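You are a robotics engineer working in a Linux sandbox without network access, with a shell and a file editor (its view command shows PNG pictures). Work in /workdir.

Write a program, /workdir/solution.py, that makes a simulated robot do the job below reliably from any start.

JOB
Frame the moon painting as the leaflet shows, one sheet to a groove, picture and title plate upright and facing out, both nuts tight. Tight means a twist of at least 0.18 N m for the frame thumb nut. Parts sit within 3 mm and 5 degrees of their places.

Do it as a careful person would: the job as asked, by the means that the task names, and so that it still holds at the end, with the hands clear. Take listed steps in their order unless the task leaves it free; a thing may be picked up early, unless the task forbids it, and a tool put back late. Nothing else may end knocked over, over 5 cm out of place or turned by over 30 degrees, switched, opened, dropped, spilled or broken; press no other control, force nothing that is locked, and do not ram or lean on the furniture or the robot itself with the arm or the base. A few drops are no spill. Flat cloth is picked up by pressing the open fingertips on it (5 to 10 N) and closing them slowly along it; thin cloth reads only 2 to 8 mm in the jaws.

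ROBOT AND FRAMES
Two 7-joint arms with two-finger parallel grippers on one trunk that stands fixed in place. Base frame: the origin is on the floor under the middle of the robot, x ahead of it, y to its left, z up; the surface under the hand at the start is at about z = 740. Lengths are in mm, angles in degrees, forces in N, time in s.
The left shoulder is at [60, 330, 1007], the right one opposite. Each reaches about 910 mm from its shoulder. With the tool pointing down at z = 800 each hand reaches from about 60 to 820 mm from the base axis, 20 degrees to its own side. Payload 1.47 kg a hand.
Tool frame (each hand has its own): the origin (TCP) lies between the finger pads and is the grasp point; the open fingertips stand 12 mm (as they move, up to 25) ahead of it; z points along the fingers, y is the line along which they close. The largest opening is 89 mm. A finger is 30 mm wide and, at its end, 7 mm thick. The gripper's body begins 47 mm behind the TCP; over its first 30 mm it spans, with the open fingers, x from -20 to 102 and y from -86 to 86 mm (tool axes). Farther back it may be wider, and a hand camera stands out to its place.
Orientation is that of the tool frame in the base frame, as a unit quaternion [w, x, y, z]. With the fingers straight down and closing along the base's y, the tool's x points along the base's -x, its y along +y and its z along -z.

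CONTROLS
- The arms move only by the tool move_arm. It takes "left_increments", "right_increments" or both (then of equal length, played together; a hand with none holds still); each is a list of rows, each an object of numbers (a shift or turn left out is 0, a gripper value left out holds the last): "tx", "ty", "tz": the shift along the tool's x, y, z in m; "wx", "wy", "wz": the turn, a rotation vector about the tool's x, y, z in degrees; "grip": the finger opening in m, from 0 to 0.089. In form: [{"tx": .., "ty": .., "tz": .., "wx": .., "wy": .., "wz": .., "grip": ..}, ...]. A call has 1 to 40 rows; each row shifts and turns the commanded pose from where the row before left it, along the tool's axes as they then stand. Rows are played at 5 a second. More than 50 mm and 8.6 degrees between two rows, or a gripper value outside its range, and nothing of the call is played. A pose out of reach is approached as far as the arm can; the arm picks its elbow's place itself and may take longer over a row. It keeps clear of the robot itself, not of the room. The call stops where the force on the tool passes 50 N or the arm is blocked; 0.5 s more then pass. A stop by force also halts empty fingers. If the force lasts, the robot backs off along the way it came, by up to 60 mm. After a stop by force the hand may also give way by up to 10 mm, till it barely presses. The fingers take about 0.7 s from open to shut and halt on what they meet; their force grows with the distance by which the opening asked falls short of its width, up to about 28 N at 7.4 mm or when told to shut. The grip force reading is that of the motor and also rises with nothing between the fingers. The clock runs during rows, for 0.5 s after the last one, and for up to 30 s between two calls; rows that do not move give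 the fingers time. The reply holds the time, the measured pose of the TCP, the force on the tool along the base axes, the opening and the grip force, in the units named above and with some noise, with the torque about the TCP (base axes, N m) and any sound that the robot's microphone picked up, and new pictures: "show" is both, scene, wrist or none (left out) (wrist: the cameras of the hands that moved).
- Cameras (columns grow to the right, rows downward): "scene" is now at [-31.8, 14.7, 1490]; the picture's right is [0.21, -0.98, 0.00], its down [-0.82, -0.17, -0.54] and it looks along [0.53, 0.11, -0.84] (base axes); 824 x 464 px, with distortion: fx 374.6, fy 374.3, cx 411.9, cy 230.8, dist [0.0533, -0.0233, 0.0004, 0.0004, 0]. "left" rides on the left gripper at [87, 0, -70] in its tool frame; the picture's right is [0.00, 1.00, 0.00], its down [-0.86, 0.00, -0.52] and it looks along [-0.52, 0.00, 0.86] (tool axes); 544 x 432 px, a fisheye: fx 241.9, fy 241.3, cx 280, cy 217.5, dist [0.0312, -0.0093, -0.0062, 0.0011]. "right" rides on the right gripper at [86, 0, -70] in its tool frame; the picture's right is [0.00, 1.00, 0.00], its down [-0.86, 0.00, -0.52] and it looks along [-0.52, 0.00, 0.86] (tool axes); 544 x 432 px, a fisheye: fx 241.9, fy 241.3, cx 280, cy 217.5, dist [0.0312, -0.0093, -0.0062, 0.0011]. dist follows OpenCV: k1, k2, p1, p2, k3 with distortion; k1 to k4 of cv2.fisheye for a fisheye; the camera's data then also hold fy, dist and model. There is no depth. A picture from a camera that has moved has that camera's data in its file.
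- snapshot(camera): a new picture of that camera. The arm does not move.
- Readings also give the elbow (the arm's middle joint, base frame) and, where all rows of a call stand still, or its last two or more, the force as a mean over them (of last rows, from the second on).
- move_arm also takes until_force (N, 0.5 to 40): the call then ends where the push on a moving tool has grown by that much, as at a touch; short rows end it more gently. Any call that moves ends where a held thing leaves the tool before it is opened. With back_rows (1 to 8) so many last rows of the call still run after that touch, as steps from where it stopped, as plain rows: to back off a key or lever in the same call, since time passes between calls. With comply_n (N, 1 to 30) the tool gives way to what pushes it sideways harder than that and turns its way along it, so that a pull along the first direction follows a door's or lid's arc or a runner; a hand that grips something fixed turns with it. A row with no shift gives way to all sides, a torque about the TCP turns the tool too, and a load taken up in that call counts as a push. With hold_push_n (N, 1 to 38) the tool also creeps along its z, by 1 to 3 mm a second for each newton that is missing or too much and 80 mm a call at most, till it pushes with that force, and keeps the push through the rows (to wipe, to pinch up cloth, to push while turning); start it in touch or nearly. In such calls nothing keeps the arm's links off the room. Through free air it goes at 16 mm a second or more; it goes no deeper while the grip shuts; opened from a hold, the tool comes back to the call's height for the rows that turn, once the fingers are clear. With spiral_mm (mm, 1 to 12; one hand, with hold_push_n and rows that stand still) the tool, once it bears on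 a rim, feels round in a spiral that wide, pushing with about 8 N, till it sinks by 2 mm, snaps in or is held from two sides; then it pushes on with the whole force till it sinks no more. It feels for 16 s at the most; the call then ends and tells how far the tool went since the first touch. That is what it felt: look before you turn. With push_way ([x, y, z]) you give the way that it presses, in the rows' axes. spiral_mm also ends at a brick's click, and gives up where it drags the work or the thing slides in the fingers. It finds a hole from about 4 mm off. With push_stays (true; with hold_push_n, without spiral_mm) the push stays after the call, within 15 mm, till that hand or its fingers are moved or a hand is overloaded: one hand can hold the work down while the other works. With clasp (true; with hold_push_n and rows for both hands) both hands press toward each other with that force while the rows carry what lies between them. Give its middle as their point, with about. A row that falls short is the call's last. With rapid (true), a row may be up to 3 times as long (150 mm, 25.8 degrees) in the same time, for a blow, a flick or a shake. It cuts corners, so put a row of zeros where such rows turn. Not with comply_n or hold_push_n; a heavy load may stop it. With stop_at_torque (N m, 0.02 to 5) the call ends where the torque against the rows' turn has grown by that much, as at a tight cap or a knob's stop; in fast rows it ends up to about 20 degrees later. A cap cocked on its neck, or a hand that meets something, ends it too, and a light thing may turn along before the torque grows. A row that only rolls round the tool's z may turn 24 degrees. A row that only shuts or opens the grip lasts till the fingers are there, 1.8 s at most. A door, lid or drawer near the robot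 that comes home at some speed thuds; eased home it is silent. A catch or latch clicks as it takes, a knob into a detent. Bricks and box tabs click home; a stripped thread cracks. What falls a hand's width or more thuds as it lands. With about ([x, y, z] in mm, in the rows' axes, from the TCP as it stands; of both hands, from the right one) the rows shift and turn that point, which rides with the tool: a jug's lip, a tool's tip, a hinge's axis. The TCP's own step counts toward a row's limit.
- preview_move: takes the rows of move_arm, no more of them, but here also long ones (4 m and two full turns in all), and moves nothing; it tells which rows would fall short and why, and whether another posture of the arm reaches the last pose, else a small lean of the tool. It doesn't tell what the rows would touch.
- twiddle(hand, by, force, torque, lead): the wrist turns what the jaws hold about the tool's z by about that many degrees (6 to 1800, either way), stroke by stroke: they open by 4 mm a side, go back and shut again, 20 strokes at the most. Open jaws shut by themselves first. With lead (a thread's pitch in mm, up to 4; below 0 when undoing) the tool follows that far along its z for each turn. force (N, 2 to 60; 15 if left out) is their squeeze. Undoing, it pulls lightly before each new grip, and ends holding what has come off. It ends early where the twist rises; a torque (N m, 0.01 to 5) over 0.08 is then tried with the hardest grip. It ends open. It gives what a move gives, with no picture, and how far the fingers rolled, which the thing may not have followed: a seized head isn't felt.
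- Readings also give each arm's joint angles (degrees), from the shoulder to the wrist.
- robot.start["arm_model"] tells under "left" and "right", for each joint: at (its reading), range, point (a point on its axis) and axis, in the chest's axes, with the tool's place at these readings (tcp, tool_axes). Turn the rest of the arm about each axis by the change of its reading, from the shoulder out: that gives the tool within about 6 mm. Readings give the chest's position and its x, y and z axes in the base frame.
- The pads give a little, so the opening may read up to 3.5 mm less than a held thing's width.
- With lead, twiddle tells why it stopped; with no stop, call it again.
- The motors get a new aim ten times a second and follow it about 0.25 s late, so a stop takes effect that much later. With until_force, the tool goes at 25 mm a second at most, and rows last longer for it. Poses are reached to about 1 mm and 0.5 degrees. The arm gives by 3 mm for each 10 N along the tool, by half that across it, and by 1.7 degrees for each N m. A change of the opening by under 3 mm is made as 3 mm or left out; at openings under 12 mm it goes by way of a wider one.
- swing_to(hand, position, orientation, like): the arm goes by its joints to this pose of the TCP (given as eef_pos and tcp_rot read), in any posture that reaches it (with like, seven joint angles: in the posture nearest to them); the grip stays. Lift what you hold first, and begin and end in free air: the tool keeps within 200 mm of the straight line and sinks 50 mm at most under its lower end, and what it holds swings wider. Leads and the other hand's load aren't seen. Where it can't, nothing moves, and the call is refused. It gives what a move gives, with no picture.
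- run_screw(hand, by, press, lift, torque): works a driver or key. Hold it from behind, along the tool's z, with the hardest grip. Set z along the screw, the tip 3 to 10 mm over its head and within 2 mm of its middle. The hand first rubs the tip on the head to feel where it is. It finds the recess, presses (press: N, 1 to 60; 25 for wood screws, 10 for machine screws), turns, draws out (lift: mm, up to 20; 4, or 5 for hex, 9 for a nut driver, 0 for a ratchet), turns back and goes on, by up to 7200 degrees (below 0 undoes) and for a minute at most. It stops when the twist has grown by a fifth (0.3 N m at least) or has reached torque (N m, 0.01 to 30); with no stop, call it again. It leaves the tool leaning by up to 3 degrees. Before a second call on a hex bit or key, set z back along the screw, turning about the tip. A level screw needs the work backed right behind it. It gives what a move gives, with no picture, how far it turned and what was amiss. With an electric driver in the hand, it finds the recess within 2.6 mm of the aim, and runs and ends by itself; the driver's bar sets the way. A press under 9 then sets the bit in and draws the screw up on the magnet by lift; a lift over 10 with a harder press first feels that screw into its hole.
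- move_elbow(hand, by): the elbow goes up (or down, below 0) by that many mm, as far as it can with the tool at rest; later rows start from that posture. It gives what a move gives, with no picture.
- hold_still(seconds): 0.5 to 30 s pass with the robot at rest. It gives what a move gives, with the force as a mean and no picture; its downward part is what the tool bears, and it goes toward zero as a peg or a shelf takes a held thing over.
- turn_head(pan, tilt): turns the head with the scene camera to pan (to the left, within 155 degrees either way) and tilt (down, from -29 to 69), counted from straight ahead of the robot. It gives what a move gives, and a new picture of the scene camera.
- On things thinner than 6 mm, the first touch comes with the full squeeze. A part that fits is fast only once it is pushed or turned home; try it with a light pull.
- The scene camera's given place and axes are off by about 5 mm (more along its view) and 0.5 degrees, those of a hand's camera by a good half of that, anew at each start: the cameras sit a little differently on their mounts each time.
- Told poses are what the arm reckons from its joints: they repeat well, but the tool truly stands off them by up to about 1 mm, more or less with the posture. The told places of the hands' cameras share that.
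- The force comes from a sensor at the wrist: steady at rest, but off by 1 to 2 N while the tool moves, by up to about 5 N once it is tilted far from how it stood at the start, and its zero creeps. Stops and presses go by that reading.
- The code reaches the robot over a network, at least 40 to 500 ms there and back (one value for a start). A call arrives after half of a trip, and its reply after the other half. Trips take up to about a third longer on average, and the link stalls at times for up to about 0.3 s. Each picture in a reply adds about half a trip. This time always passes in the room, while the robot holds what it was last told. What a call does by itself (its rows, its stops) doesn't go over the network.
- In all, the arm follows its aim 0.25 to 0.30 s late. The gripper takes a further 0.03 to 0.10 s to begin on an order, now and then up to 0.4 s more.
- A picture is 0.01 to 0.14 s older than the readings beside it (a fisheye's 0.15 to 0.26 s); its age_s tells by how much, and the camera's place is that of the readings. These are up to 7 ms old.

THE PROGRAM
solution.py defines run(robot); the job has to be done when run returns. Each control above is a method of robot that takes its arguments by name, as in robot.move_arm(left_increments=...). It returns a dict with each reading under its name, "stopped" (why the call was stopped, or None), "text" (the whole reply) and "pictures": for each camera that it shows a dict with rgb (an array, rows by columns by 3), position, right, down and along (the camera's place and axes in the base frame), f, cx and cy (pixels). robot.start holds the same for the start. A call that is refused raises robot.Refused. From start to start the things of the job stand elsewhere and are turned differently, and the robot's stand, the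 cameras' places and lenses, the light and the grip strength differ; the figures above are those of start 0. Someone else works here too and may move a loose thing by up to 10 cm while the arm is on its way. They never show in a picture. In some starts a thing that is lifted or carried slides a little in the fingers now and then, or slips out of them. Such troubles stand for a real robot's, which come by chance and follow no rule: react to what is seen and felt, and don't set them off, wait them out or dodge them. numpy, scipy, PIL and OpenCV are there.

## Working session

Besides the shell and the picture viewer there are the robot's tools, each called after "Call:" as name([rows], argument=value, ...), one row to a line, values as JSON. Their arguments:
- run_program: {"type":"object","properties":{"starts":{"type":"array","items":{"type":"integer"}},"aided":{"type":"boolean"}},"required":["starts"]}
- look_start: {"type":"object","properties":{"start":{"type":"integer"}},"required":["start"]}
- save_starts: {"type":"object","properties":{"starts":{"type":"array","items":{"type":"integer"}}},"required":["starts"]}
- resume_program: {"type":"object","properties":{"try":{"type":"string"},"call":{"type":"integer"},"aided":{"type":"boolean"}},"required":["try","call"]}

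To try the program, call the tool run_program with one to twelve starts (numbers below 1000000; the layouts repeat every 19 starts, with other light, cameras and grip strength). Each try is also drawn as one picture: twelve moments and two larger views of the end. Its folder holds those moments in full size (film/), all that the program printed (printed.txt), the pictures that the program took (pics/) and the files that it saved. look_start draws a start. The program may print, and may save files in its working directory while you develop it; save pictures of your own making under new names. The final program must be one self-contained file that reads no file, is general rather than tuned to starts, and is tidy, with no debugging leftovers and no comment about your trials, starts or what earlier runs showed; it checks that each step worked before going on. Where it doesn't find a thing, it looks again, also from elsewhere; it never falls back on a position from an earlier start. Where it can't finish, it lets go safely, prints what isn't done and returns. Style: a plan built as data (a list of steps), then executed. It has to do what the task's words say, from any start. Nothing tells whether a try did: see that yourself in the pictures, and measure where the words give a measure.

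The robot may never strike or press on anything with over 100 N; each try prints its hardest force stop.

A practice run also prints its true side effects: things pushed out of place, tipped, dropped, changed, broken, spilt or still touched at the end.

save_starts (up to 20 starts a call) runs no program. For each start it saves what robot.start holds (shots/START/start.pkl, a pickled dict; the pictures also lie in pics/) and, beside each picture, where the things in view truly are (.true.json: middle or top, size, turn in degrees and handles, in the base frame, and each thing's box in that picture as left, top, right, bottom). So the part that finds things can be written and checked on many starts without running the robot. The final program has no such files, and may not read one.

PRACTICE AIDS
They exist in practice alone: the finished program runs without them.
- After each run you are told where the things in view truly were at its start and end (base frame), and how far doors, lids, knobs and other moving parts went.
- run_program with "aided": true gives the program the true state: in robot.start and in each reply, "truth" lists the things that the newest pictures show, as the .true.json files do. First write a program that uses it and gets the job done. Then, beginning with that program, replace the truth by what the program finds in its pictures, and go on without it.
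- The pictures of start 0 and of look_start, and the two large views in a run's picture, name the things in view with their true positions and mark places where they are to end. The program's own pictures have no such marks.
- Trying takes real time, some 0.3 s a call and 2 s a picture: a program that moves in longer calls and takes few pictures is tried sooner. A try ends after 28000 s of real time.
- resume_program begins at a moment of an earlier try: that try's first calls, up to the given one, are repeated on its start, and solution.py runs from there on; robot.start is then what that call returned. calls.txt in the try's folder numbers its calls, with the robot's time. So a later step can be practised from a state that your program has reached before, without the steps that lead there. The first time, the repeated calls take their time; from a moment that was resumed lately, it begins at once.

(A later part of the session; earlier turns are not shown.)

```bash
cd /workdir && cat src/45_parts.py src/60_scene.py
```

```text
# ---------------------------------------------------------------- locating the parts

def locate(edges, T, views, blockers, spread, reaches=(8, 5, 3, 2, 2), pivot=None):
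    """The pose near T that lays the edges on those of the views, and the fit.

    spread tells how far it may be off: shifts and turns in the pivot's frame, else in the room's axes.
    """
    pivot = pose(None, T[:3, 3]) if pivot is None else pivot
    rest, slips = inverse(pivot) @ T, len(views) > 1

    def in_view(number):
        seen = inverse(views[number].camera) @ pivot
        return lambda x: seen @ nudge(x[:6] + (np.r_[x[6 + 3 * number:9 + 3 * number], 0, 0, 0] if slips else 0)) @ rest

    terms = [Term(view, edges, in_view(number), blockers) for number, view in enumerate(views)]
    fit = Fit(terms, [*spread] + [0.5] * 3 * len(views) * slips, reaches)
    return pivot @ nudge(fit.x[:6]) @ rest, fit


def at_height(T, z, eye):
    """The pose slid along the line of sight to a height. One view tells a small thing's distance poorly."""
    return pose(T[:3, :3], eye + (T[:3, 3] - eye) * (z - eye[2]) / (T[2, 3] - eye[2]))


def slid_from(before, T, eye):
    """The pose on the line of sight to T that is as high as before, or else right under that."""
    T = at_height(T, before[2, 3], eye)
    now, then = (np.hypot(*(P[:2, 3] - eye[:2])) for P in (T, before))
    return T if abs(then - now) < 2.8 else pose(T[:3, :3], eye + (T[:3, 3] - eye) * (then - 0.7) / now)


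def nearest_views(views, T, count):
    views = [view for view in views if view.shows(T[None, :3, 3])[0]]
    return sorted(views, key=lambda view: distance(view.camera, T))[:count]


def squared(T, up):
    """The turn next to that of T in which its axis number up is plumb."""
    way = T[:3, up] * np.sign(T[2, up])
    return turn(unit(np.cross(way, Z)), np.degrees(np.arccos(min(way[2], 1.0)))) @ pose(T[:3, :3])


def laid_flat(shape, T, board):
    """The pose next to T in which the shape lies on a face: on the frame, the board or the table beside it."""
    up = 2 if shape is RAIL else int(np.abs(T[2, :3]).argmax())
    on_board = (np.abs(BOARD.at(board).local(T[:3, 3]))[:2] < BOARD.high[:2]).all()
    ground = RAIL_TOP if T[2, 3] > board[2, 3] + RAIL_TOP else 0 if on_board else BOARD.low[2]
    return shift(T[0, 3], T[1, 3], board[2, 3] + ground + shape.half[up]) @ squared(T, up)


def straightened(shape, T):
    """The pose of a leaning thing once it is set straight on its lower edge."""
    up = int(np.abs(T[2, :3]).argmax())
    return shift(*T[:3, 3] + shape.half[up] * (Z - np.sign(T[2, up]) * T[:3, up])) @ squared(T, up)


def pin_down(shape, rough, views, blockers, board):
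    """The exact pose of a loose part and its support. It lies flat unless the views speak against that."""
    def fitted(start):
        T, fit = locate(shape.edges, start, views, blockers, (4, 4, 4, 8, 8, 8), (6, 4, 3, 2, 2))
        return T, fit.support * (BOARD.at(board).gap(shape.edges.at(T).points).min() > -2)

    if shape is NUT:
        head = shift(*place(rough, 2.5 * Z))
        flats, starts = ([head @ turn(Z, yaw) @ turn(Y, leaning) @ shift(z=-2.5) for leaning in leanings
                          for yaw in range(0, 360, 40 if leaning % 180 else 360)]
                         for leanings in ((0, 180, 90), range(25, 180, 26)))
    else:
        flats, steps = [rough], np.random.default_rng(0).normal(0, (3, 3, 4, 6, 6, 12), (30, 6))
        starts = [rough @ turn(Z, 90 * (n % 3 == 1)) @ nudge(step * (n > 1)) for n, step in enumerate(steps)]
    fits = [locate(shape.edges, laid_flat(shape, T, board), views, blockers, (4, 4, 0.5, 0.2, 0.2, 8)) for T in flats]
    best, fit = max(fits, key=lambda entry: entry[1].support)
    support, to_beat = fit.support, fit.support + 0.08
    for start in starts:
        if to_beat > 0.88:
            break
        T, merit = fitted(start)
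        if merit > to_beat:
            best, support, to_beat = T, merit, merit
    if shape is NUT and 45 < tilt(best) < 135:      # its collar may be on the other side of its head
        return max((best, support), fitted(best @ shift(z=5) @ turn(Y, 180)), key=lambda entry: entry[1])
    return best, support


def ribbing(views, T, face, blockers):
    """How strongly a face of a side (+1 or -1 along its x) is striped by grooves. None if it is not seen."""
    across = np.arange(-13, 13, 0.5)
    points = place(T, grid([12.5 * face], across, np.arange(-48, 49, 4))[0])
    wave = np.exp(2j * np.pi * across / (GROOVES[0] - GROOVES[1])) * np.hanning(len(across))
    strengths = []
    for view in views:
        pixels = view.project(points)
        seen = view.shows(points, blockers).all(0) & (face * unit(view.eye - points[0]) @ T[:3, 0] > 0.2)
        along = unit(np.gradient(pixels[0], axis=0))[:, ::-1] * (1, -1)
        seen &= np.abs(((pixels[-1] - pixels[0]) * along).sum(1)) > 14
        if seen.sum() > 5:
            shade = np.log(sample(view.rgb.mean(2, dtype=np.float32), pixels[:, seen]) + 8).mean(1)
            strengths.append(abs((shade - shade.mean()) @ wave) / np.abs(wave).sum())
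    return float(np.mean(sorted(strengths)[-2:])) if strengths else None


# ---------------------------------------------------------------- what is where

class Missed(Trouble):
    """A part is not where it was thought to be."""

    def __init__(self, part, how='is not where it was'):
        super().__init__(f'the {part.name} {how}')
        self.part = part


class Part:
    def __init__(self, name, shape, T):
        self.name, self.shape, self.pose = name, shape, T
        self.left_at = T            # where a hand last had it
        self.seat = None            # its pose on the foot, once it is fitted
        self.stand = None           # the stand in which a sheet or the plate waits
        self.sure = True            # whether it has been seen well enough to be taken
        self.tight = False

    @property
    def box(self):
        return self.shape.at(self.pose)

    @property
    def gripped_pose(self):
        """Its pose once the fingers close. What leans in a stand is set straight by them."""
        return straightened(self.shape, self.pose) if self.stand and self.ready else self.pose

    @property
    def ready(self):
        """Whether it may be fitted as it is. A sheet or the plate has to stand upright first."""
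        return self.shape not in STANDS or tilt(self.pose) < 20


LOOSE = (('rail', RAIL, walnut, 1, Box((-200, -440, 0), (200, 440, 20))),
         ('side', SIDE, walnut, 2, Box((-200, -440, 0), (300, 440, 62))),
         ('nut', NUT, brass, 2, Box((-200, -440, -8), (200, 440, 40))),
         ('plate', PLATE, brass, 1, Box((-200, -440, -12), (200, 440, 44))))
OVER_RAIL = Box((FRAME_X - 24, -102, RAIL_TOP), (FRAME_X + 24, 102, RAIL_TOP + 26))
# What shows which way up a part is, and how much of that is enough.
SIGNS = {'painting': (sky, 0.2), 'plate': (lettering, 0.03)}


class Scene:
    """The poses of the board, the leaflet, the foot and the parts."""

    def __init__(self, board):
        self.board, self.foot, self.leaflet = board, board @ FOOT_ON_BOARD, None
        self.slots = {stand: board @ stand.T for stands in STANDS.values() for stand in stands}
        self.parts, self.lost = [], []

    def lose(self, part):
        """Strike a part off until it is found again."""
        self.parts.remove(part)
        part.seat, part.stand, part.sure, part.tight = None, None, False, False
        if part.shape is SHEET:
            self.lost.append(part)

    def free(self, name):
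        return [part for part in self.parts if part.name == name and part.seat is None]

    def fitted(self, seat):
        """The part that sits on this seat, or None."""
        return next((part for part in self.parts if part.seat is not None and offset(part.seat, seat) < 2
                     and abs((part.seat - seat)[2, 3]) < 7), None)

    @property
    def closed(self):
        """Whether the rail is on the frame."""
        return any(part.shape is RAIL and part.seat is not None for part in self.parts)

    def move_foot(self, T):
        self.foot = T
        for part in self.parts:
            if part.seat is not None:
                part.pose = T @ part.seat

    def grounds(self):
        return [BOARD.at(self.board), Box((-600, -1000, -200), (600, 1000, BOARD.low[2]), self.board)]

    def behind_leaflet(self):
        return [] if self.leaflet is None else [Box(LEAFLET.low, LEAFLET.high + 60 * X, self.leaflet @ LEAFLET.T)]

    def things(self, but=None):
        """Boxes round all that stands on the board."""
        return ([box.at(self.board) for box in FIXTURES] + [box.at(self.foot) for box in (FOOT, *RODS)]
                + [part.box for part in self.parts if part is not but])

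    def blockers(self, but=None):
        """Boxes round what may hide a part."""
        return [BOARD.at(self.board)] + self.things(but)

    def obstacles(self, but=None):
        standing = [part.box.grown(4) for part in self.parts
                    if part is not but and part.shape is SHEET and part.seat is None]
        return self.things(but) + standing + self.behind_leaflet()

    def airspace(self):
        """The room over the board in which a loose part may turn up."""
        return [Box(BOARD.low, BOARD.high + 108 * Z, self.board)]

    # Finding the sheets and the plate

    def locate_stand(self, stand, views, hiding):
        """Correct the pose of a stand's slot by the views."""
        blockers = self.things()[len(FIXTURES):] + hiding
        T, fit = locate(stand.edges, self.slots[stand], views, blockers, (2, 2, 0.5, 0.1, 0.1, 0.3), (5, 3, 2, 2))
        if fit.support > 0.5 and fit.count > 30:
            self.slots[stand] = T

    def set_in(self, stand, shape, T):
        """The pose next to T in which a flat thing stands straight in a stand."""
        local = inverse(self.slots[stand]) @ T
        axes = local[:3, :3].round()
        return self.slots[stand] @ pose(axes, (0, local[1, 3], np.abs(axes[2]) @ shape.half))

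    def stand_of(self, shape, T):
        """The stand in which a thing at this pose stands, or None."""
        for stand in STANDS.get(shape, ()):
            slot = self.slots[stand]
            if abs(T[:3, 0] @ slot[:3, 0]) > 0.96 and np.abs(T[:3, :3].T @ slot[:3, 1]).max() > 0.998:
                off = (straightened(shape, T) - self.set_in(stand, shape, T))[:3, 3]
                if offset(T, slot) < 25 and np.hypot(*off[:2]) < 4.5 and abs(off[2]) < 3:
                    return stand
        return None

    def find_standing(self, views, overview):
        """Enter the sheets and the plate, which wait in their stands."""
        edges = BOARD.edges + FOOT.edges.at(inverse(self.board) @ self.foot)
        seen, _ = locate(edges, self.board, [overview], [], (5, 5, 5, 0.3, 0.3, 0.5), (9, 6, 4, 3, 2))
        for shape, stands in STANDS.items():
            faces = [seen @ raised(stand.T, shape.high[2]) for stand in stands]
            names = sheet_names(overview, faces, seen) if shape is SHEET else ['plate']
            for name, face, stand in zip(names, faces, stands):
                part = Part(name, shape, raised(self.slots[stand], shape.high[2]))
                part.stand = stand
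                part.sure = name not in SIGNS or name == 'painting' and sky(overview, face, seen) > SIGNS[name][1]
                self.parts.append(part)
        for part in self.parts:
            near = nearest_views(views, part.pose, 8)
            self.locate_stand(part.stand, near, [])
            part.pose, _ = self.in_stand(part, near)

    def in_stand(self, part, views):
        """The pose of a sheet or the plate that leans in its stand, and the support."""
        straight = self.set_in(part.stand, part.shape, part.pose)
        base = level(*straight[:2, 3], lowest(part.shape, straight), heading(self.board[:3, 0]))
        fits = [locate(part.shape.edges, base @ turn(Y, leaning) @ inverse(base) @ straight, views, self.blockers(part),
                       (0.8, 2, 0.7, 0.1, 3, 0.5), pivot=base) for leaning in (-4.5, 0, 4.5)]
        T, fit = max(fits, key=lambda entry: entry[1].support)
        return T, fit.support

    def find_flat(self, part, views, scatters=()):
        """Look for a sheet or the plate near its pose, and as far as the scatters go. True if it is found."""
        shape, floor, best = part.shape, self.board[2, 3], 0.62
        tall = [box for box in self.things(part) if box.middle[2, 3] > floor + 20] + self.behind_leaflet()
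        low = [BOARD.at(self.board), FOOT.at(self.foot)] + [other.box for other in self.parts if other.shape is RAIL]
        glass, found = part.name == 'pane', None
        search = (GlassSearch if glass else OutlineSearch)(views, self.board, tall, low, [FOOT.at(self.foot)])
        stood = [raised(self.slots[stand], shape.high[2]) for stand in STANDS[shape]
                 if offset(self.slots[stand], part.pose) < 40]
        for rough in search.guesses(shape, [part.pose, *stood], floor, scatters):
            T, fit = locate(shape.edges, rough, views, self.blockers(part), (3, 3, 3, 4, 4, 4), (4, 3, 2, 2))
            merit = fit.support * fit.count / (fit.count + 20)
            if glass:
                merit += search.contrast(shape, T[None], 2.5)[0] - 0.08
            taken = any(distance(T, other.pose) < 5 for other in self.parts if other is not part)
            taken |= clearance([T], [shape], search.known)[0] < -7
            if merit > best and not taken and floor + BOARD.low[2] - 3 < lowest(shape, T) < floor + ROD_TOP:
                best, found = merit, T
        if found is not None:
            part.pose, part.stand = found, self.stand_of(shape, found)
        return found is not None

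    def find_lost(self, views):
        """Enter the sheets that have fallen. Gives the names of those not found."""
        for part in list(self.lost):
            part.pose = part.left_at
            near = nearest_views(views, levelled(part.pose, self.board[2, 3]), len(views) // 2)
            if self.find_flat(part, near, (25, 25, 40, 40, 60, 60, 90, 90, 130, 130)):
                self.lost.remove(part)
                self.parts.append(part)
        return [part.name for part in self.lost]

    def orient_flat(self, part, views):
        """Turn a flat part's frame so that its face is at -x and its top at +z. Plain sheets go any way."""
        if part.name in SIGNS:
            part.pose = face_up(part.pose, *SIGNS[part.name], views, self.blockers(part), self.board)
        else:
            part.pose = part.pose @ turn(X, 180 * (part.pose[2, 2] < 0))
            part.pose = part.pose @ turn(Z, 180 * (part.pose[:3, 0] @ self.board[:3, 0] < 0))

    # Finding the other parts

    def find_loose(self, views):
        """Enter the parts that are found by their colour and not yet fitted. Gives the names of those not found."""
        missing = []
        self.parts = [part for part in self.parts if part.seat is not None or part.stand or part.shape is SHEET]
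        for name, shape, colour, count, region in LOOSE:
            regions = [region.at(self.board)] + [OVER_RAIL.at(self.foot)] * self.closed
            for _ in range(count - sum(part.name == name for part in self.parts)):
                finds = (self.find_coloured(name, shape, colour, views, box) for box in regions)
                found = next(filter(None, finds), None)
                if found is None:
                    missing.append(name)
                    break
                self.parts.append(found)
        for part in self.parts:
            if part.seat is None and not part.stand and part.shape is not SHEET:
                self.orient(part, views)
                on_board = BOARD.at(self.board).gap(part.pose[:3, 3] - (part.shape.high[2] + 5) * Z) < -2
                may_have_fallen = part.shape is PLATE or self.closed    # only a close look shows which way up it lies
                part.sure &= tilt(part.pose) < 3 and on_board and not may_have_fallen
        return missing

    def find_coloured(self, name, shape, colour, views, region):
        """A part in the region that has the shape and the colour, and is not yet entered. None if there is none."""
        known = [box.grown(2) for box in self.things()]
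        if region.middle[2, 3] > self.board[2, 3] + SIDE_TOP:       # up there only the nuts are in the way
            known = [part.box.grown(2) for part in self.parts if part.shape is NUT]
        elif colour is brass:
            del known[:len(FIXTURES) + 1]       # the stands and the foot are not of that colour, and may bear the part
        search, best, found = Search(views, colour, self.board, known, self.behind_leaflet()), 0.95, None
        for contrast, rough in itertools.islice(search.rough_poses(shape, region), 8):
            if contrast > 0.2:
                T, support = pin_down(shape, rough, nearest_views(views, rough, 6), self.blockers(), self.board)
                merit = support + search.contrast(shape, T[None], 2.5)[0]
                if any(box.gap(T[:3, 3]) < 6 for box in self.behind_leaflet()):
                    continue        # it is only printed there
                if merit > best:
                    best, found = merit, Part(name, shape, T)
                if merit > 1.2 and support > 0.75:
                    break
        return found

    def orient(self, part, views, like=None):
        """Turn a part's frame to where its features are: a face, grooves, or a top like that of an earlier pose."""
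        if part.shape in STANDS:
            self.orient_flat(part, views)
        elif part.shape is not NUT:
            top, outward = part.pose[:3, 2], part.pose[:3, 3] - self.board[:3, 3]
            upward = like[:3, 2] if like is not None and part.shape is SIDE else Z if abs(top[2]) > 0.2 else outward
            part.pose = part.pose @ turn(X, 180 * (top @ upward < 0))
        if part.shape is SIDE:
            ahead, behind = (ribbing(views, part.pose, face, self.blockers(part)) for face in (1, -1))
            part.sure = ahead is not None or behind is not None
            if (0.04 if ahead is None else ahead) < (0.04 if behind is None else behind):
                part.pose = part.pose @ turn(Z, 180)

    def find_near(self, part, views):
        """Look for a part near its pose, and see which way up it is. True if it is found."""
        before = part.pose
        found = part.shape in STANDS and self.find_flat(part, views)
        if not found and part.shape is not SHEET:
            colour = next(colour for name, _, colour, _, _ in LOOSE if name == part.name)
            self.parts.remove(part)
            round_it = centred(70, 70, 40).at(shift(*before[:3, 3]))
            seen = self.find_coloured(part.name, part.shape, colour, views, round_it)
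            T, support = (seen.pose, 1) if seen else pin_down(part.shape, before, views, self.blockers(), self.board)
            self.parts.append(part)
            if found := support > 0.65:
                part.pose, part.stand = T, self.stand_of(part.shape, T)
        if found:
            self.orient(part, views, before)
        return found

    # The frame

    def track_foot(self, views, hiding=(), search=False):
        """Correct the foot's pose by the views. True if they show it.

        hiding are boxes round what a hand puts in the way. With search it is also looked for farther off.
        """
        fitted = [part for part in self.parts if part.seat is not None]
        edges = sum((RAIL.edges.at(part.seat) for part in fitted if part.shape is RAIL), FRAME_EDGES)
        start = levelled(self.foot, self.board[2, 3])

        def fit_from(T, *stages):
            for reaches in stages:
                blockers = [part.shape.at(raised(T @ part.seat, -1.5)) for part in fitted] + list(hiding)
                T, fit = locate(edges, T, views, blockers, (3, 3, 0.5, 0.1, 0.1, 2), reaches)
            return fit.support - 5 / max(fit.count, 1), T

        def better(known, others, margin):
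            best = max(others, key=lambda entry: entry[0])
            return best if best[0] > known[0] + margin else known

        support, T = fit_from(start, (5, 3, 2, 2))
        if support < 0.82:
            pivot = pose(None, views[0].tool[:3, 3])
            turned = [fit_from(pivot @ turn(Z, yaw) @ inverse(pivot) @ T, (5, 3, 2, 2)) for yaw in (2, -2, 4, -4)]
            support, T = better((support, T), turned, 0.03)
        if support < 0.83:      # its long edges fit as well if it has been pushed along them
            slid = [fit_from(T @ shift(y=way * by), (7, 4, 2, 2)) for by in (6, 13, 20, 28) for way in (1, -1)]
            support, T = better((support, T), slid, 0.1)
        if support < 0.55 and search:
            places = grid(np.arange(-100, 101, 10), np.arange(-100, 101, 10), [0], np.arange(-30, 31, 10))
            poses = start @ [level(*where) for where in places.reshape(-1, 4)]
            rough = Search(views, walnut, self.board, hiding).climb(FOOT, poses, vec(5, 5, 0, 0, 0, 3), 8)[1]
            support, T = better((support, T), [fit_from(rough, (12, 8, 5, 3), (5, 3, 2, 2))], 0)
        if seen := support > 0.43:
            self.move_foot(T)
        return seen

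    def check_sides(self, views):
        """Strike off a side that has left its seat, and with it the sheets that it held."""
        fitted = [part for part in self.parts if part.seat is not None]
        for side in [part for part in fitted if part.shape is SIDE]:
            near = nearest_views(views, side.pose, 6)
            if locate(SIDE.edges, side.pose, near, self.blockers(side), (2, 2, 2, 1, 1, 1))[1].support < 0.45:
                for part in fitted:
                    if part is side or part.shape is SHEET and part.seat is not None:
                        self.lose(part)

    def shows_seated(self, part, views):
        """Whether the views show a fitted part on its seat; a sheet, that it is not in the next groove."""
        self.track_foot(views, search=len(views) > 1)
        edges, blockers = part.shape.edges, self.blockers(part)
        T, fit = locate(edges, part.pose, views, blockers, (2, 2, 2, 1, 1, 1))
        if part.shape is SHEET:
            ahead = self.foot @ shift(GROOVES[1] - GROOVES[0]) @ part.seat
            _, astray = locate(edges, ahead, views, blockers, (0.6, 1, 1, 0.3, 0.3, 0.3), (3, 2, 2))
            if astray.support > max(fit.support, 0.8):
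                return False
        return fit.support > 0.42 and distance(T, part.pose) < 3.5
```

```bash
cd /workdir && cat src/70_job.py
```

```text
# ---------------------------------------------------------------- the worker

# Poses over the board from which the left hand looks at it: x, y, z, yaw, pitch. The right hand's are mirrored.
SURVEY = ((-30, 270, 270, 70, 0), (110, 240, 280, 165, 0), (10, 120, 240, 265, 0), (-70, 60, 250, 180, -20),
          (-70, -10, 260, 95, 20), (110, -10, 280, 30, 0))
# How a part may have slid in the fingers: along the tool's x, downward, and about the tool's y.
SLIDES = ((0, 0, 0), (0, 5, 0), (0, 10, 0), (0, 15, 0), (5, 0, 0), (-5, 0, 0),
          *((0, down, by) for down in (0, 6, 12) for by in (6, -6, 12, -12)))
# How far off a held part may be: along and about the tool's axes. A sheet is seen edge on.
LOOSENESS = {SHEET: (0.01, 0.4, 0.01, 0.3, 0.01, 0.3), PLATE: (2, 0.3, 1.5, 0.2, 1.5, 0.2)}
# How a part may be put down: ready to be fitted at best, else in a posture on the way there.
POSTURES = {SIDE: ([np.eye(4)], [turn(Y, 90) @ turn(Z, yaw) for yaw in range(0, 360, 90)]),
            RAIL: ([np.eye(4)], [turn(Y, 50), turn(Y, -50)]),
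            NUT: [[turn(Y, leaning)] for leaning in (0, 30, 90, 180)]}


class Worker:
    """Finds the parts, takes them and puts them down."""

    def __init__(self, robot):
        self.robot, self.hands = robot, [Hand(robot, 'left'), Hand(robot, 'right')]
        self.scene = None
        self.move, self.held = None, None       # the move in hand, and its part's pose in the tool's frame
        self.refuge = None                      # where that part can be put if the move comes to nothing
        self.failures = []                      # the hands and their poses with which a part could not be taken

    # Getting about

    def load(self, hand):
        return [self.move.part.shape.at(self.held)] if self.held is not None and self.move.hand is hand else []

    def other(self, hand):
        return self.hands[hand is self.hands[0]]

    def bulk(self, hand):
        """Boxes round a hand and what it holds."""
        return [box.at(hand.pose) for box in gripper_boxes(hand.opening) + self.load(hand)]

    def travel(self, hand, goal):
        """Bring a hand to a pose, the other one out of its way. False if there is no way."""
        self.park(self.other(hand))
        return self.go(hand, goal)

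    def go(self, hand, goal):
        if self.scene is None:
            return hand.travel(goal, [Box((-2000, -2000, 0), (2000, 2000, TABLE_HEIGHT + 180))])
        obstacles = self.scene.obstacles(None if self.held is None else self.move.part) + self.scene.grounds()
        return hand.travel(goal, obstacles + self.bulk(self.other(hand)), self.scene.airspace(), self.load(hand))

    def park(self, hand):
        if distance(hand.pose, hand.rest) > 30 and not self.go(hand, hand.rest):
            hand.rise(raised(hand.aim, max(hand.rest[2, 3] - hand.pose[2, 3], 0)))
            hand.swing_to_rest()
        elif hand.wound_up:
            hand.swing_to_rest()

    def withdraw(self, hand):
        """Take an empty hand up and out of whatever it has been at."""
        rise = self.scene.board[2, 3] + 230 - hand.pose[2, 3]
        if rise > 0:
            if hand.opening > 0.8 and hand.reading('grip_force') > 5:
                hand.grip(min(hand.opening + 14, 89))
            hand.rise(backed_off(hand.aim, rise))

    # Looking

    def look_round(self, board, change=0.0):
        """Views of the board from both hands' cameras. With a change they are taken from other places."""
        views = []
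        for hand in self.hands:
            for x, y, z, yaw, pitch in SURVEY:
                goal = board @ pointing_down(x - change, y * hand.sign, z + change, (yaw + change) * hand.sign, pitch)
                if self.travel(hand, hand.within_reach(goal)):
                    if hand.opening < 80:
                        hand.grip(89)
                    views.append(hand.look())
        return views

    def survey(self):
        """Find the board and all that is on it."""
        for hand in self.hands:
            self.park(hand)
        for pan, tilt_down in ((12, 54), (-15, 54), (40, 54), (12, 40)):
            overview = View(self.robot.turn_head(pan=pan, tilt=tilt_down)['pictures']['scene'])
            board = find_board([overview])
            if board is not None:
                views = self.look_round(board)
                board, foot, support = calibrate(views, find_board([overview, *views]))
                if support > 0.65:
                    break
        else:
            raise Trouble('the board with the foot is not to be seen')
        self.scene = Scene(board)
        self.scene.move_foot(foot)
        self.scene.leaflet = find_leaflet([overview, *views], board)
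        self.scene.find_standing(views, overview)
        self.find_parts(views)

    def find_parts(self, views):
        """Find what is not yet fitted, with more views from elsewhere while something is missing."""
        for change in (25, 50, None):
            if not self.scene.find_lost(views) + self.scene.find_loose(views) or not change:
                break
            views = views + self.look_round(self.scene.board, change)

    def look_at(self, part):
        """Views of a part from close by and from four sides."""
        views, flat = [], part.shape in STANDS
        x, y, top = *part.pose[:2, 3], highest(part.shape, part.pose)
        for yaw in heading(part.pose[:3, int(abs(part.pose[2, 0]) > 0.7)]) + vec(0, 180, 90, 270):
            poses = np.array([pointing_down(x, y, top + height, yaw, pitch) @ shift(x=back) for height in (60, 100, 140)
                              for pitch in (0, 20, -20) for back in (0, -60, 50)[:2 + flat]])
            sights = (poses @ self.hands[0].mount.told)[:, :3, 3] - part.pose[:3, 3]
            extra = np.array([distance(T, part.pose) / 40 for T in poses])
            extra -= 6 * flat * np.abs(unit(sights) @ part.pose[:3, 0])
            extra[clearance(poses, gripper_boxes(89), self.scene.obstacles()) < 20] = np.inf
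            costs = np.array([hand.effort(poses) + extra for hand in self.hands])
            for number, n in zip(*np.unravel_index(np.argsort(costs, axis=None)[:4], costs.shape)):
                if costs[number, n] < np.inf and self.travel(self.hands[number], poses[n]):
                    self.hands[number].grip(89)
                    views.append(self.hands[number].look())
                    break
        if not views:
            raise Trouble(f'the {part.name} cannot be looked at')
        return views

    def inspect(self, part):
        """Find a part's exact pose and which way up it is."""
        if not self.scene.find_near(part, self.look_at(part)):
            raise Missed(part)
        part.sure = True

    def confirm(self, part, hand):
        """Make sure that a part is on its seat: by the hand that is over it, else from all sides."""
        if not (self.scene.shows_seated(part, [hand.look()]) or self.scene.shows_seated(part, self.look_at(part))):
            raise Missed(part, 'is not on its seat')

    def sight(self, part, views):
        """Correct the pose of a part that is about to be taken."""
        if part.stand:
            T, support = self.scene.in_stand(part, views)
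        else:
            spread = (3, 3, 0.7, 0.1, 0.1, 4) if tilt(part.pose) < 3 else (1.5, 1.5, 1.5, 2, 2, 2)
            reaches = (5, 3, 2, 2) if part.shape in STANDS else (10, 7, 4, 3, 2, 2)
            T, fit = locate(part.shape.edges, part.pose, views[-1:], self.scene.blockers(part), spread, reaches)
            support = fit.support * (fit.count >= 15)
            if part.shape is NUT:
                T = at_height(T, part.pose[2, 3], views[-1].eye)
        if support < (0.3 if part.shape in STANDS else 0.5):
            raise Missed(part)
        part.pose = T

    def sight_held(self, view):
        """Correct the held part's pose in the fingers."""
        tool, shape = view.tool, self.move.part.shape
        pivot, hiding = tool @ shift(z=15), self.scene.blockers(self.move.part)
        spread, best = LOOSENESS.get(shape, (2, 1, 1.5, 0.2, 1.5, 0.2)), (0.0, None)
        reaches = (3, 2, 2) if shape is SHEET else (10, 7, 4, 3, 2, 2)
        if shape is SHEET:
            normal, middle = self.held[:3, 0], self.held[:3, 3]
            self.held = shift(y=jaw_middle(view) - normal @ (middle - 15 * Z) / normal[1]) @ self.held
        for x, down, by in SLIDES[:{SHEET: 1, NUT: 3}.get(shape)]:
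            start = raised(pivot @ nudge((x, 0, 0, 0, by, 0)) @ inverse(pivot) @ tool @ self.held, -down)
            T, fit = locate(shape.edges, start, [view], hiding, spread, reaches, pivot)
            if fit.support > best[0] + 0.08:
                best = (fit.support, T)
            if best[0] > 0.72:
                break
        support, T = best
        if support > 0.4:
            self.held = inverse(tool) @ (slid_from(tool @ self.held, T, view.eye) if shape is NUT else T)

    # Choosing how to take a part

    def room(self, tools, part, opening, heights):
        """For each pose, the gripper's least gap to other things up to a height over it; none on the ground."""
        boxes, obstacles = gripper_boxes(opening), self.scene.obstacles(part)
        room = 30.0 * (clearance(tools, boxes, self.scene.grounds(), 2.0) > 1.2)
        for share in np.linspace(0, 1, 6):
            if (still := room > 0).any():
                gaps = clearance(backed_off(tools, share * heights)[still], boxes, obstacles, 15.0)
                room[still] = np.minimum(room[still], gaps)
        return room

    def pick_costs(self, part, poses, grasp):
        """For each hand, what it costs to grip the part so at each of these poses; infinite where it cannot."""
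        tools = poses @ grasp.entry
        if tools[:, 2, 2].min() > -0.45:
            return np.full((2, len(poses)), np.inf)
        standoffs = highest(part.shape, poses) + STANDOFF - tools[:, 2, 3]
        above = backed_off(tools, standoffs)
        costs = np.array([np.maximum(hand.effort(tools), hand.effort(above)) for hand in self.hands])
        if (within := costs.min(0) < np.inf).any():
            room = self.room(tools[within], part, grasp.opening, standoffs[within])
            room *= clearance(tools[within], finger_boxes(grasp.span), self.scene.grounds(), 2.0) > 0.7
            costs[:, within] += np.where(room > 3, 4 * ramp(room, 12, 3), np.inf)
        return costs + grasp.cost + 3 * np.abs(tools[:, 2, 1])

    def has_room(self, move, release):
        """Whether the hand has room where it has lifted the part, and where it lets go at a height over the goal."""
        lifted, end = move.lift @ move.pick, raised(move.goal @ move.grasp.T, release)
        return (self.room(end[None], move.part, move.grasp.width + 14, 60)[0] > 4
                and self.room(lifted[None], move.part, move.grasp.width, 0)[0] > 3)

    def choose(self, parts, grasps, goals, hover, release=0.0, goal_costs=0.0):
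        """The easiest move of one of the parts to one of the goals. None if there is none."""
        for hand in self.hands:
            if hand.wound_up:
                self.park(hand)
        options = []
        for part, grasp in itertools.product(parts, grasps if len(goals) else ()):
            for hand, cost in zip(self.hands, self.pick_costs(part, part.gripped_pose[None], grasp)[:, 0]):
                if cost < np.inf:
                    pick, ends = part.gripped_pose @ grasp.entry, goals @ grasp.T
                    cost += sum(3 for other, T in self.failures
                                if other is hand and distance(T, pick) < 15 and angle(T, pick) < 12)
                    costs = cost + goal_costs + np.maximum(hand.effort(ends), hand.effort(raised(ends, hover)))
                    options += [(costs[n], Move(part, hand, grasp, goals[n], hover))
                                for n in np.argsort(costs)[:36] if costs[n] < np.inf]
        options.sort(key=lambda option: option[0])
        clear = (move for _, move in options if self.has_room(move, release))
        for move in itertools.islice(clear, 40):
            self.park(self.other(move.hand))
            if move.hand.can_visit(move.stops):
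                return move
        return None

    # Taking and letting go

    def take(self, move):
        """Grip the part and lift it."""
        part, hand, grasp = move.part, move.hand, move.grasp
        self.move = move
        self.failures.append((hand, move.pick))
        self.approach(move)
        off = step_of(inverse(hand.pose) @ move.pick)
        if grasp.feels and hand.touch(raised(hand.aim, -8), 2, 1):
            hand.follow([raised(hand.aim, 1)])
        hand.grip(0)
        least = grasp.width - min(3.5, grasp.width / 2)
        if not least < hand.opening < grasp.span + 2.5:
            raise Missed(part, 'did not come between the fingers')
        self.failures.pop()
        hand.least_opening = least / 2
        self.held = nudge(off * (1, 0, 1, 0, 1, 0)) @ inverse(grasp.T) @ shift(z=0.8 * (part.shape is NUT))
        self.refuge = move.goal if part.shape in STANDS and not part.stand else hand.pose @ self.held
        lift, part.stand = move.lift, None
        hand.move(lift @ hand.aim, 8)

    def approach(self, move):
        """Bring the open fingers round the part, looking at it on the way."""
        part, hand, grasp, views = move.part, move.hand, move.grasp, []
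        if abs(hand.opening - grasp.opening) > 3 and hand.pose[2, 3] > self.scene.board[2, 3] + 200:
            hand.grip(grasp.opening)
        for aside in (-60, 0) if part.shape is SHEET and part.stand else (0,):
            over = shift(*aside * self.scene.board[:3, 0]) @ backed_off(move.pick, move.standoff)
            if not self.travel(hand, hand.within_reach(over, 5)):
                raise Trouble(f'there is no way to the {part.name}')
            if abs(hand.opening - grasp.opening) > 3:
                hand.grip(grasp.opening)
            views.append(hand.look())
        self.sight(part, views)
        hand.settle(backed_off(move.pick, move.standoff - 25))
        if hand.touch(move.pick, 5, 4) and distance(hand.pose, move.pick) > 3:
            raise Missed(part, 'is not free to be gripped')
        if part.shape is not SHEET:
            self.sight(part, [hand.look()])
        if distance(hand.pose, move.pick) > 5:
            raise Missed(part, 'has moved')
        if distance(hand.pose, move.pick) > 1.5:
            hand.touch(move.pick, 5)

    def carry(self, goal):
        if not self.travel(self.move.hand, goal @ inverse(self.held)):
            raise Trouble(f'there is no way to carry the {self.move.part.name}')

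    def part_with(self):
        """Note that the held part is held no more."""
        part = self.move.part
        part.pose = part.left_at = self.move.hand.pose @ self.held
        self.held = None

    def let_go(self):
        """Open the fingers and draw them up, clear of the part."""
        hand, part = self.move.hand, self.move.part
        self.part_with()
        hand.grip(min(self.move.grasp.width + (12 if part.shape is SHEET else 14), 89))
        hand.rise(backed_off(hand.aim, highest(part.shape, part.pose) - hand.pose[2, 3] + 60))

    def put_down(self, goal):
        """Put the held part down at a goal other than its seat."""
        scene, hand, part = self.scene, self.move.hand, self.move.part
        stand = scene.stand_of(part.shape, goal)
        self.carry(raised(goal, 30))
        view = hand.look()
        self.sight_held(view)
        if stand:
            scene.locate_stand(stand, [view], [box.at(hand.pose) for box in self.load(hand)])
            self.slot_in(stand, scene.set_in(stand, part.shape, goal))
        else:
            hand.settle(raised(goal, 12) @ inverse(self.held))
            hand.touch(raised(hand.aim, -18), 3, 2)
        part.sure = False
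        self.let_go()

    def slot_in(self, stand, goal):
        """Set the held sheet or plate on a stand's blocks, and rub it over them until it has sunk into the slot."""
        hand, across = self.move.hand, self.scene.slots[stand][:3, 0]
        hand.settle(shift(*3.5 * across) @ raised(goal, stand.depth + 14) @ inverse(self.held))
        force = np.clip(hand.wrench[2] + 2.5, 1, 8)
        hand.touch(raised(hand.aim, -stand.depth - 22), 3, 1.5)
        top = hand.pose[2, 3]
        for slide in [-0.8] * 10 + [0.8] * 12:
            sunk = top - hand.pose[2, 3]
            if sunk > stand.depth - 2:
                break
            self.rub(force, slide * (sunk < 1.5) * across, 0.7)

    def rub(self, force, slide, yaw):
        """Press the held part down while it is slid along, and turned to and fro by the yaw."""
        hand = self.move.hand
        middle = pose(None, (hand.aim @ self.held)[:3, 3])
        turns = [middle @ turn(Z, yaw * way) @ inverse(middle) for way in (0, 1, 1, -1, -1, 0)]
        hand.press(force, [shift(*slide) @ T @ hand.aim for T in turns])

    # Setting right a part that cannot be fitted as it is

    def resting_goals(self, part, postures):
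        """Goals on free spots of the board in each of the postures and any yaw, and their costs."""
        scene, goals, rooms = self.scene, [], []
        spots = place(scene.board, grid(np.arange(-130, 131, 20), np.arange(-370, 371, 20), [0]).reshape(-1, 3))
        for posture, yaw in itertools.product(postures, range(0, 360, 30)):
            poses = np.tile(level(0, 0, -lowest(part.shape, posture), yaw) @ posture, (len(spots), 1, 1))
            corners = place(poses[0], part.shape.outline.points) + spots[:, None]
            poses[:, :3, 3] += spots
            to_edge = (BOARD.high - np.abs(BOARD.at(scene.board).local(corners)))[..., :2].min((1, 2))
            room = np.minimum(clearance(poses, [part.shape], scene.obstacles(part), 70.0), to_edge + 7)
            for _ in range(6):
                if room.max() > 15:
                    goals.append(poses[room.argmax()])
                    rooms.append(room.max())
                    room[np.linalg.norm(spots - spots[room.argmax()], axis=1) < 70] = 0
        rested = np.reshape([T if tilt(T) > 60 else laid_flat(part.shape, T, scene.board) for T in goals], (-1, 4, 4))
        onward = [self.pick_costs(part, rested, grasp).min(0) for grasp in MOVING[part.shape]
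                  if grasp.cost < 2.3 and tilt(grasp.T @ DOWN) < max(46, tilt(postures[0]) - 44)]
        ways = np.linalg.norm((rested - part.pose)[:, :2, 3], axis=1)
        costs = 2 * ramp(np.array(rooms), 70, 15) + np.min(onward, axis=0) + ways / 200
        spins = [turn(Z, yaw) for yaw in range(0, 360, 30 if part.shape is NUT else 360)]
        return np.reshape([T @ spin for T in goals for spin in spins], (-1, 4, 4)), np.repeat(costs, len(spins))

    def stowing_goals(self, part, turns):
        """Goals for a sheet or the plate from which that many quarter turns are left to do, and their costs."""
        scene, shape, goals = self.scene, part.shape, []
        if shape is PLATE and turns == 1:
            blocks = [box.at(scene.board) for stand in SHEET_STANDS for box in stand.boxes]
            goals = [block.middle @ level(0, 0, block.half[2] + 1, yaw) @ turn(Y, face)
                     for block in blocks for yaw in range(0, 360, 90) for face in (90, -90)]
        elif turns < 2 or part.name in SIGNS:
            rolls = {90 * turns, -90 * turns % 360} | (set() if part.name in SIGNS else {90 * turns + 180})
            goals = [scene.set_in(stand, shape, scene.slots[stand] @ turn(Z, yaw) @ turn(X, roll))
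                     for stand in STANDS[shape] for yaw in (0, 180) for roll in rolls]
        goals = np.reshape(goals, (-1, 4, 4))
        goals = goals[clearance(raised(goals, 15), [shape], scene.obstacles(part)) > 2] if len(goals) else goals
        return goals, 3.0 * (part.name in SIGNS) * (goals[:, :3, 0] @ scene.board[:3, 0] < -0.5)

    def set_right(self, part):
        """Move a part: to where it is ready to be fitted if that can be done, else nearer to that."""
        if part.shape in STANDS:
            choices = (self.stowing_goals(part, turns) for turns in range(3))
        else:
            choices = (self.resting_goals(part, postures) for postures in POSTURES[part.shape])
        release = 10 * (part.shape is NUT and tilt(part.pose) > 120)
        for goals, costs in choices:
            if move := self.choose([part], MOVING[part.shape], goals, 30, release, costs):
                self.take(move)
                self.put_down(move.goal)
                return
        raise Missed(part, 'cannot be taken where it is')

    # Mishaps

    def take_note(self, trouble):
        """Strike off the part that a trouble shows to be gone."""
        if isinstance(trouble, Slipped) and self.held is not None:
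            self.part_with()
            self.scene.lose(self.move.part)
        elif isinstance(trouble, Missed):
            self.scene.lose(trouble.part)

    def put_back(self):
        """Put down what is still held: in its refuge, or else on whatever is under it."""
        try:
            self.put_down(self.refuge)
        except Trouble as trouble:
            if isinstance(trouble, Slipped) or self.held is None:
                raise
            self.move.hand.touch(raised(self.move.hand.aim, -400), 3, 5)
            self.move.part.sure = False
            self.let_go()

    def recover(self):
        """After a mishap: empty the hands, get them out and look for everything anew."""
        if self.held is not None:
            self.put_back()
        for hand in self.hands:
            self.withdraw(hand)
        views = self.look_round(self.scene.board)
        if self.scene.track_foot(views, search=True) and not self.scene.closed:
            self.scene.check_sides(views)
        self.find_parts(views)

    def finish(self):
        """Put down what is still held, and take the hands away."""
        actions = [self.put_back] * (self.held is not None)
        actions += [functools.partial(self.park, hand) for hand in self.hands]
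        for action in actions:
            try:
                action()
            except Trouble as trouble:
                self.take_note(trouble)
                print(f'While clearing the hands: {trouble}.')
```

```bash
cd /workdir && cat src/80_steps.py src/90_plan.py
```

```text
# ---------------------------------------------------------------- the steps

# The path along which a part is rubbed over the rim of its pocket or slot, and how far it is turned to and fro.
RUBS = {SIDE: (((0, 0), (0, 0), (1.2, 0), (0, 1.2), (-1.2, 0), (0, -1.2), (0, 0)), 2.0),
        PLATE: (((0, 0), (0, 0), (0, 2), (0, -2), (1.2, -2), (1.2, 2), (-1.2, 2), (-1.2, -2), (0, 0)), 0.7)}
THREAD = 6.0                        # how far a nut has to be screwed down


class Odds:
    """How likely a seat is to be off from where the pictures put it, across the frame and along it."""

    SPACING = 0.25
    SPOTS = grid(np.arange(-2, 2.1, SPACING), np.arange(-6, 6.1, SPACING))
    PLAY = vec(0.9, 1.1)            # how far off a part may be and still go in

    def __init__(self):
        self.odds = (1 + (self.SPOTS ** 2).sum(-1) / 4) ** -2.5
        self.errors = [vec(0, 0)]   # by how much the hand came off its aims

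    def aim(self):
        best = ndimage.gaussian_filter(self.odds, 0.7 * self.PLAY / self.SPACING).argmax()
        return self.SPOTS.reshape(-1, 2)[best] - np.mean(self.errors, 0)

    def rule_out(self, aim, reached, bearing):
        """Take in a try that failed. A part that bore on one end was probably too far toward that end."""
        self.errors.append(np.clip(reached - aim, -1, 1))
        across, along = np.moveaxis((aim + self.errors[-1] - self.SPOTS) / self.PLAY, 2, 0)
        self.odds *= 1 - 0.8 * np.exp(-across ** 4 - along ** 4)
        self.odds *= 1 + 0.7 * np.tanh(bearing / 50) * np.tanh(along / 1.5) * np.exp(-(across / 2) ** 2)


class Insert:
    """A step: lower a part onto its seat on the foot.

    hover is the height over the seat at which it is lined up. aside is the shift along the foot's x
    with which the hand's camera sees the foot past the part.
    """

    def __init__(self, title, name, seat, hover, turns=(0,), aside=0.0):
        self.title, self.name, self.seat = title, name, seat
        self.hover, self.turns, self.aside = hover, turns, aside

    def is_done(self, scene):
        return scene.fitted(self.seat) is not None

    def attempt(self, worker):
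        scene, parts = worker.scene, worker.scene.free(self.name)
        if not parts:
            raise Trouble(f'no {self.name} is to be seen')
        in_the_way = [part for part in parts if offset(part.pose, scene.foot @ self.seat) < 30]
        parts = in_the_way or parts
        for part in parts:
            if not part.sure:
                worker.inspect(part)
        shape, goals = parts[0].shape, np.array([scene.foot @ self.seat @ turn(Z, yaw) for yaw in self.turns])
        ready = [part for part in parts if part.ready]
        move = worker.choose(ready, FITTING[shape], goals, self.hover, release=24 * (shape is SHEET))
        if move is None:
            worker.set_right(parts[0])
            return
        seat = inverse(scene.foot) @ move.goal
        worker.take(move)
        worker.carry(raised(scene.foot @ shift(self.aside) @ seat, self.hover + 16))
        try:
            self.fit(worker, seat)
        except Slipped:
            if self.height(worker, seat) > self.hover - 8:
                raise
            worker.part_with()      # it was on its way in, and may have dropped onto its seat
            worker.withdraw(move.hand)
        else:
            worker.let_go()
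        move.part.seat = seat
        scene.move_foot(scene.foot)
        worker.confirm(move.part, move.hand)

    def fit(self, worker, seat):
        """Try for the seat, each time where the tries before leave it likeliest."""
        hand, shape, odds = worker.move.hand, worker.move.part.shape, Odds()
        for _ in range(12):
            self.line_up(worker, seat)
            free, aim = hand.wrench, odds.aim()
            if self.lower(worker, shift(*aim) @ seat):
                return
            reached = self.off_seat(worker, seat)[:2]
            odds.rule_out(aim, reached, self.bearing_point(worker, free) if shape is SHEET else 0)
        hand.move(raised(hand.aim, self.hover - self.height(worker, seat)), 8)
        raise Trouble(f'the {self.name} does not go in')

    def line_up(self, worker, seat):
        """Bring the held part over its seat, by pictures that show both."""
        scene, hand = worker.scene, worker.move.hand
        if self.height(worker, seat) < self.hover - 3:
            hand.move(raised(hand.aim, self.hover - self.height(worker, seat)), 8)
        for tried in range(4):
            wanted = raised(scene.foot @ shift(self.aside) @ seat, self.hover) @ inverse(worker.held)
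            if tried and distance(hand.aim, wanted) < 2.5 and angle(hand.aim, wanted) < 1:
                break
            if hand.settle(wanted, until_force=4):      # it has slid down in the fingers
                sag = max(self.height(worker, seat) - self.hover + 8, 0)
                worker.held = inverse(hand.pose) @ raised(hand.pose @ worker.held, -sag)
                hand.move(raised(hand.aim, 10))
            view = hand.look()
            if not scene.track_foot([view], [box.at(hand.pose) for box in worker.load(hand)], search=True):
                raise Trouble('the frame is not where it was')
            worker.sight_held(view)
        if self.aside:
            hand.settle(raised(scene.foot @ seat, self.hover) @ inverse(worker.held))

    def off_seat(self, worker, seat):
        """Where the held part is from its seat, in the foot's axes."""
        return (inverse(worker.scene.foot) @ worker.move.hand.pose @ worker.held - seat)[:3, 3]

    def height(self, worker, seat):
        return self.off_seat(worker, seat)[2]

    def lower(self, worker, seat):
        """Lower the held part to where it can be let go. False if it is stopped before that."""
        hand, shape = worker.move.hand, worker.move.part.shape
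        goal, force = worker.scene.foot @ seat @ inverse(worker.held), 3.5
        release, slack = 0.0, {RAIL: 4.0, NUT: 3.0}.get(shape, 2.5)
        if shape is SHEET:
            tips = min(box.at(inverse(worker.held)).skin(50)[:, 2].min() for box in finger_boxes(14))
            release = SHEET.high[2] - tips + 6      # the fingers stay clear of the other sheets
        for _ in range(4):
            heights = np.arange(release - 2.5 * (shape is not SHEET), self.height(worker, seat), 3)[::-1]
            hand.follow([raised(goal, height) for height in heights], until_force=force)
            height = self.height(worker, seat)
            if height - release < slack:
                return True
            bottom = seat[2, 3] + height + shape.low[2]
            if shape in RUBS and height < 8:
                return self.find_pocket(worker, seat)
            if shape is PLATE or shape is SHEET and bottom > SIDE_TOP - 8:
                break
            if bottom > ROD_TOP - 14:
                hand.press(8)
                if shape is not NUT and self.height(worker, seat) > height - 1.5:
                    hand.press(6, spiral_mm=2.5)
                if shape is NUT or self.height(worker, seat) < slack:
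                    return self.height(worker, seat) < slack
                goal = shift(*0.6 * (hand.pose @ worker.held - goal @ worker.held)[:2, 3]) @ goal
            elif force == 10:
                break
            force = 10
        return False

    def find_pocket(self, worker, seat):
        """Rub a side or the plate over the foot until it has sunk in. True if it has."""
        path, yaw = RUBS[worker.move.part.shape]
        for slide in np.diff(path, axis=0):
            worker.rub(4.5, worker.scene.foot[:3, :2] @ slide, yaw)
            if self.height(worker, seat) < 3.5:
                worker.move.hand.press(5)
                break
        return self.height(worker, seat) < 2.5

    def bearing_point(self, worker, free):
        """Where along the frame the held part bears on it. free is the wrench without any touch."""
        hand, foot = worker.move.hand, worker.scene.foot
        for _ in range(5):
            hand.follow([raised(hand.aim, -0.7)] * 2)
            if (push := hand.wrench - free)[2] > 1.6:
                return 1000 * push[3:] @ foot[:3, 0] / push[2] + (inverse(foot) @ hand.pose)[1, 3]
        return 0.0


class Tighten:
    """A step: screw down the nut that sits on a rod."""

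    def __init__(self, title, seat):
        self.title, self.seat = title, seat

    def is_done(self, scene):
        return scene.fitted(self.seat).tight

    def attempt(self, worker):
        nut = worker.scene.fitted(self.seat)
        hand = self.surround(worker, nut)
        for _ in range(5):
            if stopped := hand.call('twiddle', hand=hand.name, by=1300, force=15, torque=0.25, lead=1.0):
                break
        nut.seat = raised(nut.seat, self.seat[2, 3] - nut.seat[2, 3])
        worker.scene.move_foot(worker.scene.foot)
        nut.tight = 'rose to the torque' in stopped
        hand.grip(44)
        hand.move(raised(hand.aim, 35))
        worker.confirm(nut, hand)

    def surround(self, worker, nut):
        """Bring the open fingers of the better placed hand round the nut. Gives that hand."""
        poses = np.array([levelled(nut.pose) @ pointing_down(0, 0, 20.5, yaw) for yaw in range(0, 360, 15)])
        costs = np.array([hand.effort(raised(poses, 35)) + np.abs(hand.roll(poses)) / 90 for hand in worker.hands])
        number, yaw = np.unravel_index(costs.argmin(), costs.shape)
        hand, goal = worker.hands[number], poses[yaw]
        if not worker.travel(hand, raised(goal, 35)):
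            raise Trouble('the nut is out of reach')
        hand.grip(44)
        hand.settle(raised(goal, 20))
        view = hand.look()
        worker.scene.track_foot([view])
        T, fit = locate(NUT.edges, nut.pose, [view], [], (2, 2, 2, 0.1, 0.1, 1))
        goal[:2, 3] = (at_height(T, nut.pose[2, 3], view.eye) if fit.support > 0.5 else nut.pose)[:2, 3]
        hand.follow([raised(goal, height) for height in range(18, -1, -3)], until_force=5)
        return hand


# ---------------------------------------------------------------- the plan

NUT_SEATS = [shift(FRAME_X, y, RAIL_TOP + 7) for y in (ROD_Y, -ROD_Y)]

PLAN = [
    Insert('left side', 'side', level(FRAME_X, POCKET_Y, FLOOR + 56, -90), hover=145),
    Insert('right side', 'side', level(FRAME_X, -POCKET_Y, FLOOR + 56, 90), hover=145),
    *[Insert(name, name, shift(FRAME_X + x, 0, FOOT_TOP + 52.5), hover=115)
      for name, x in zip(('backing board', 'painting', 'mount', 'pane'), GROOVES)],
    Insert('top rail', 'rail', shift(FRAME_X, 0, SIDE_TOP + 7), hover=35, turns=(0, 180), aside=-120),
    Insert('left nut', 'nut', raised(NUT_SEATS[0], THREAD), hover=16, turns=range(0, 360, 15)),
    Tighten('left nut tight', NUT_SEATS[0]),
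    Insert('right nut', 'nut', raised(NUT_SEATS[1], THREAD), hover=16, turns=range(0, 360, 15)),
    Tighten('right nut tight', NUT_SEATS[1]),
    Insert('title plate', 'plate', shift(SLOT_X, 0, FLOOR + 11), hover=16),
]


def execute(plan, worker):
    """Work at the first step that is not done, until none is left. After a trouble, recover first."""
    attempts, upset = dict.fromkeys(plan, 0), False
    while step := next((step for step in plan if not step.is_done(worker.scene)), None):
        attempts[step] += 1
        if attempts[step] > 30:
            raise Trouble(f'the step "{step.title}" keeps failing')
        try:
            if upset:
                worker.recover()
            else:
                step.attempt(worker)
            upset = False
        except Trouble as trouble:
            print(f'{step.title}: {trouble}; looking again.')
            worker.take_note(trouble)
            upset = True


def run(robot):
    worker = Worker(robot)
    try:
        worker.survey()
        execute(PLAN, worker)
    except Trouble as trouble:
        left = itertools.dropwhile(lambda step: worker.scene and step.is_done(worker.scene), PLAN)
        print(f'Stopped: {trouble}. Not done: {", ".join(step.title for step in left)}.')
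    worker.finish()
```

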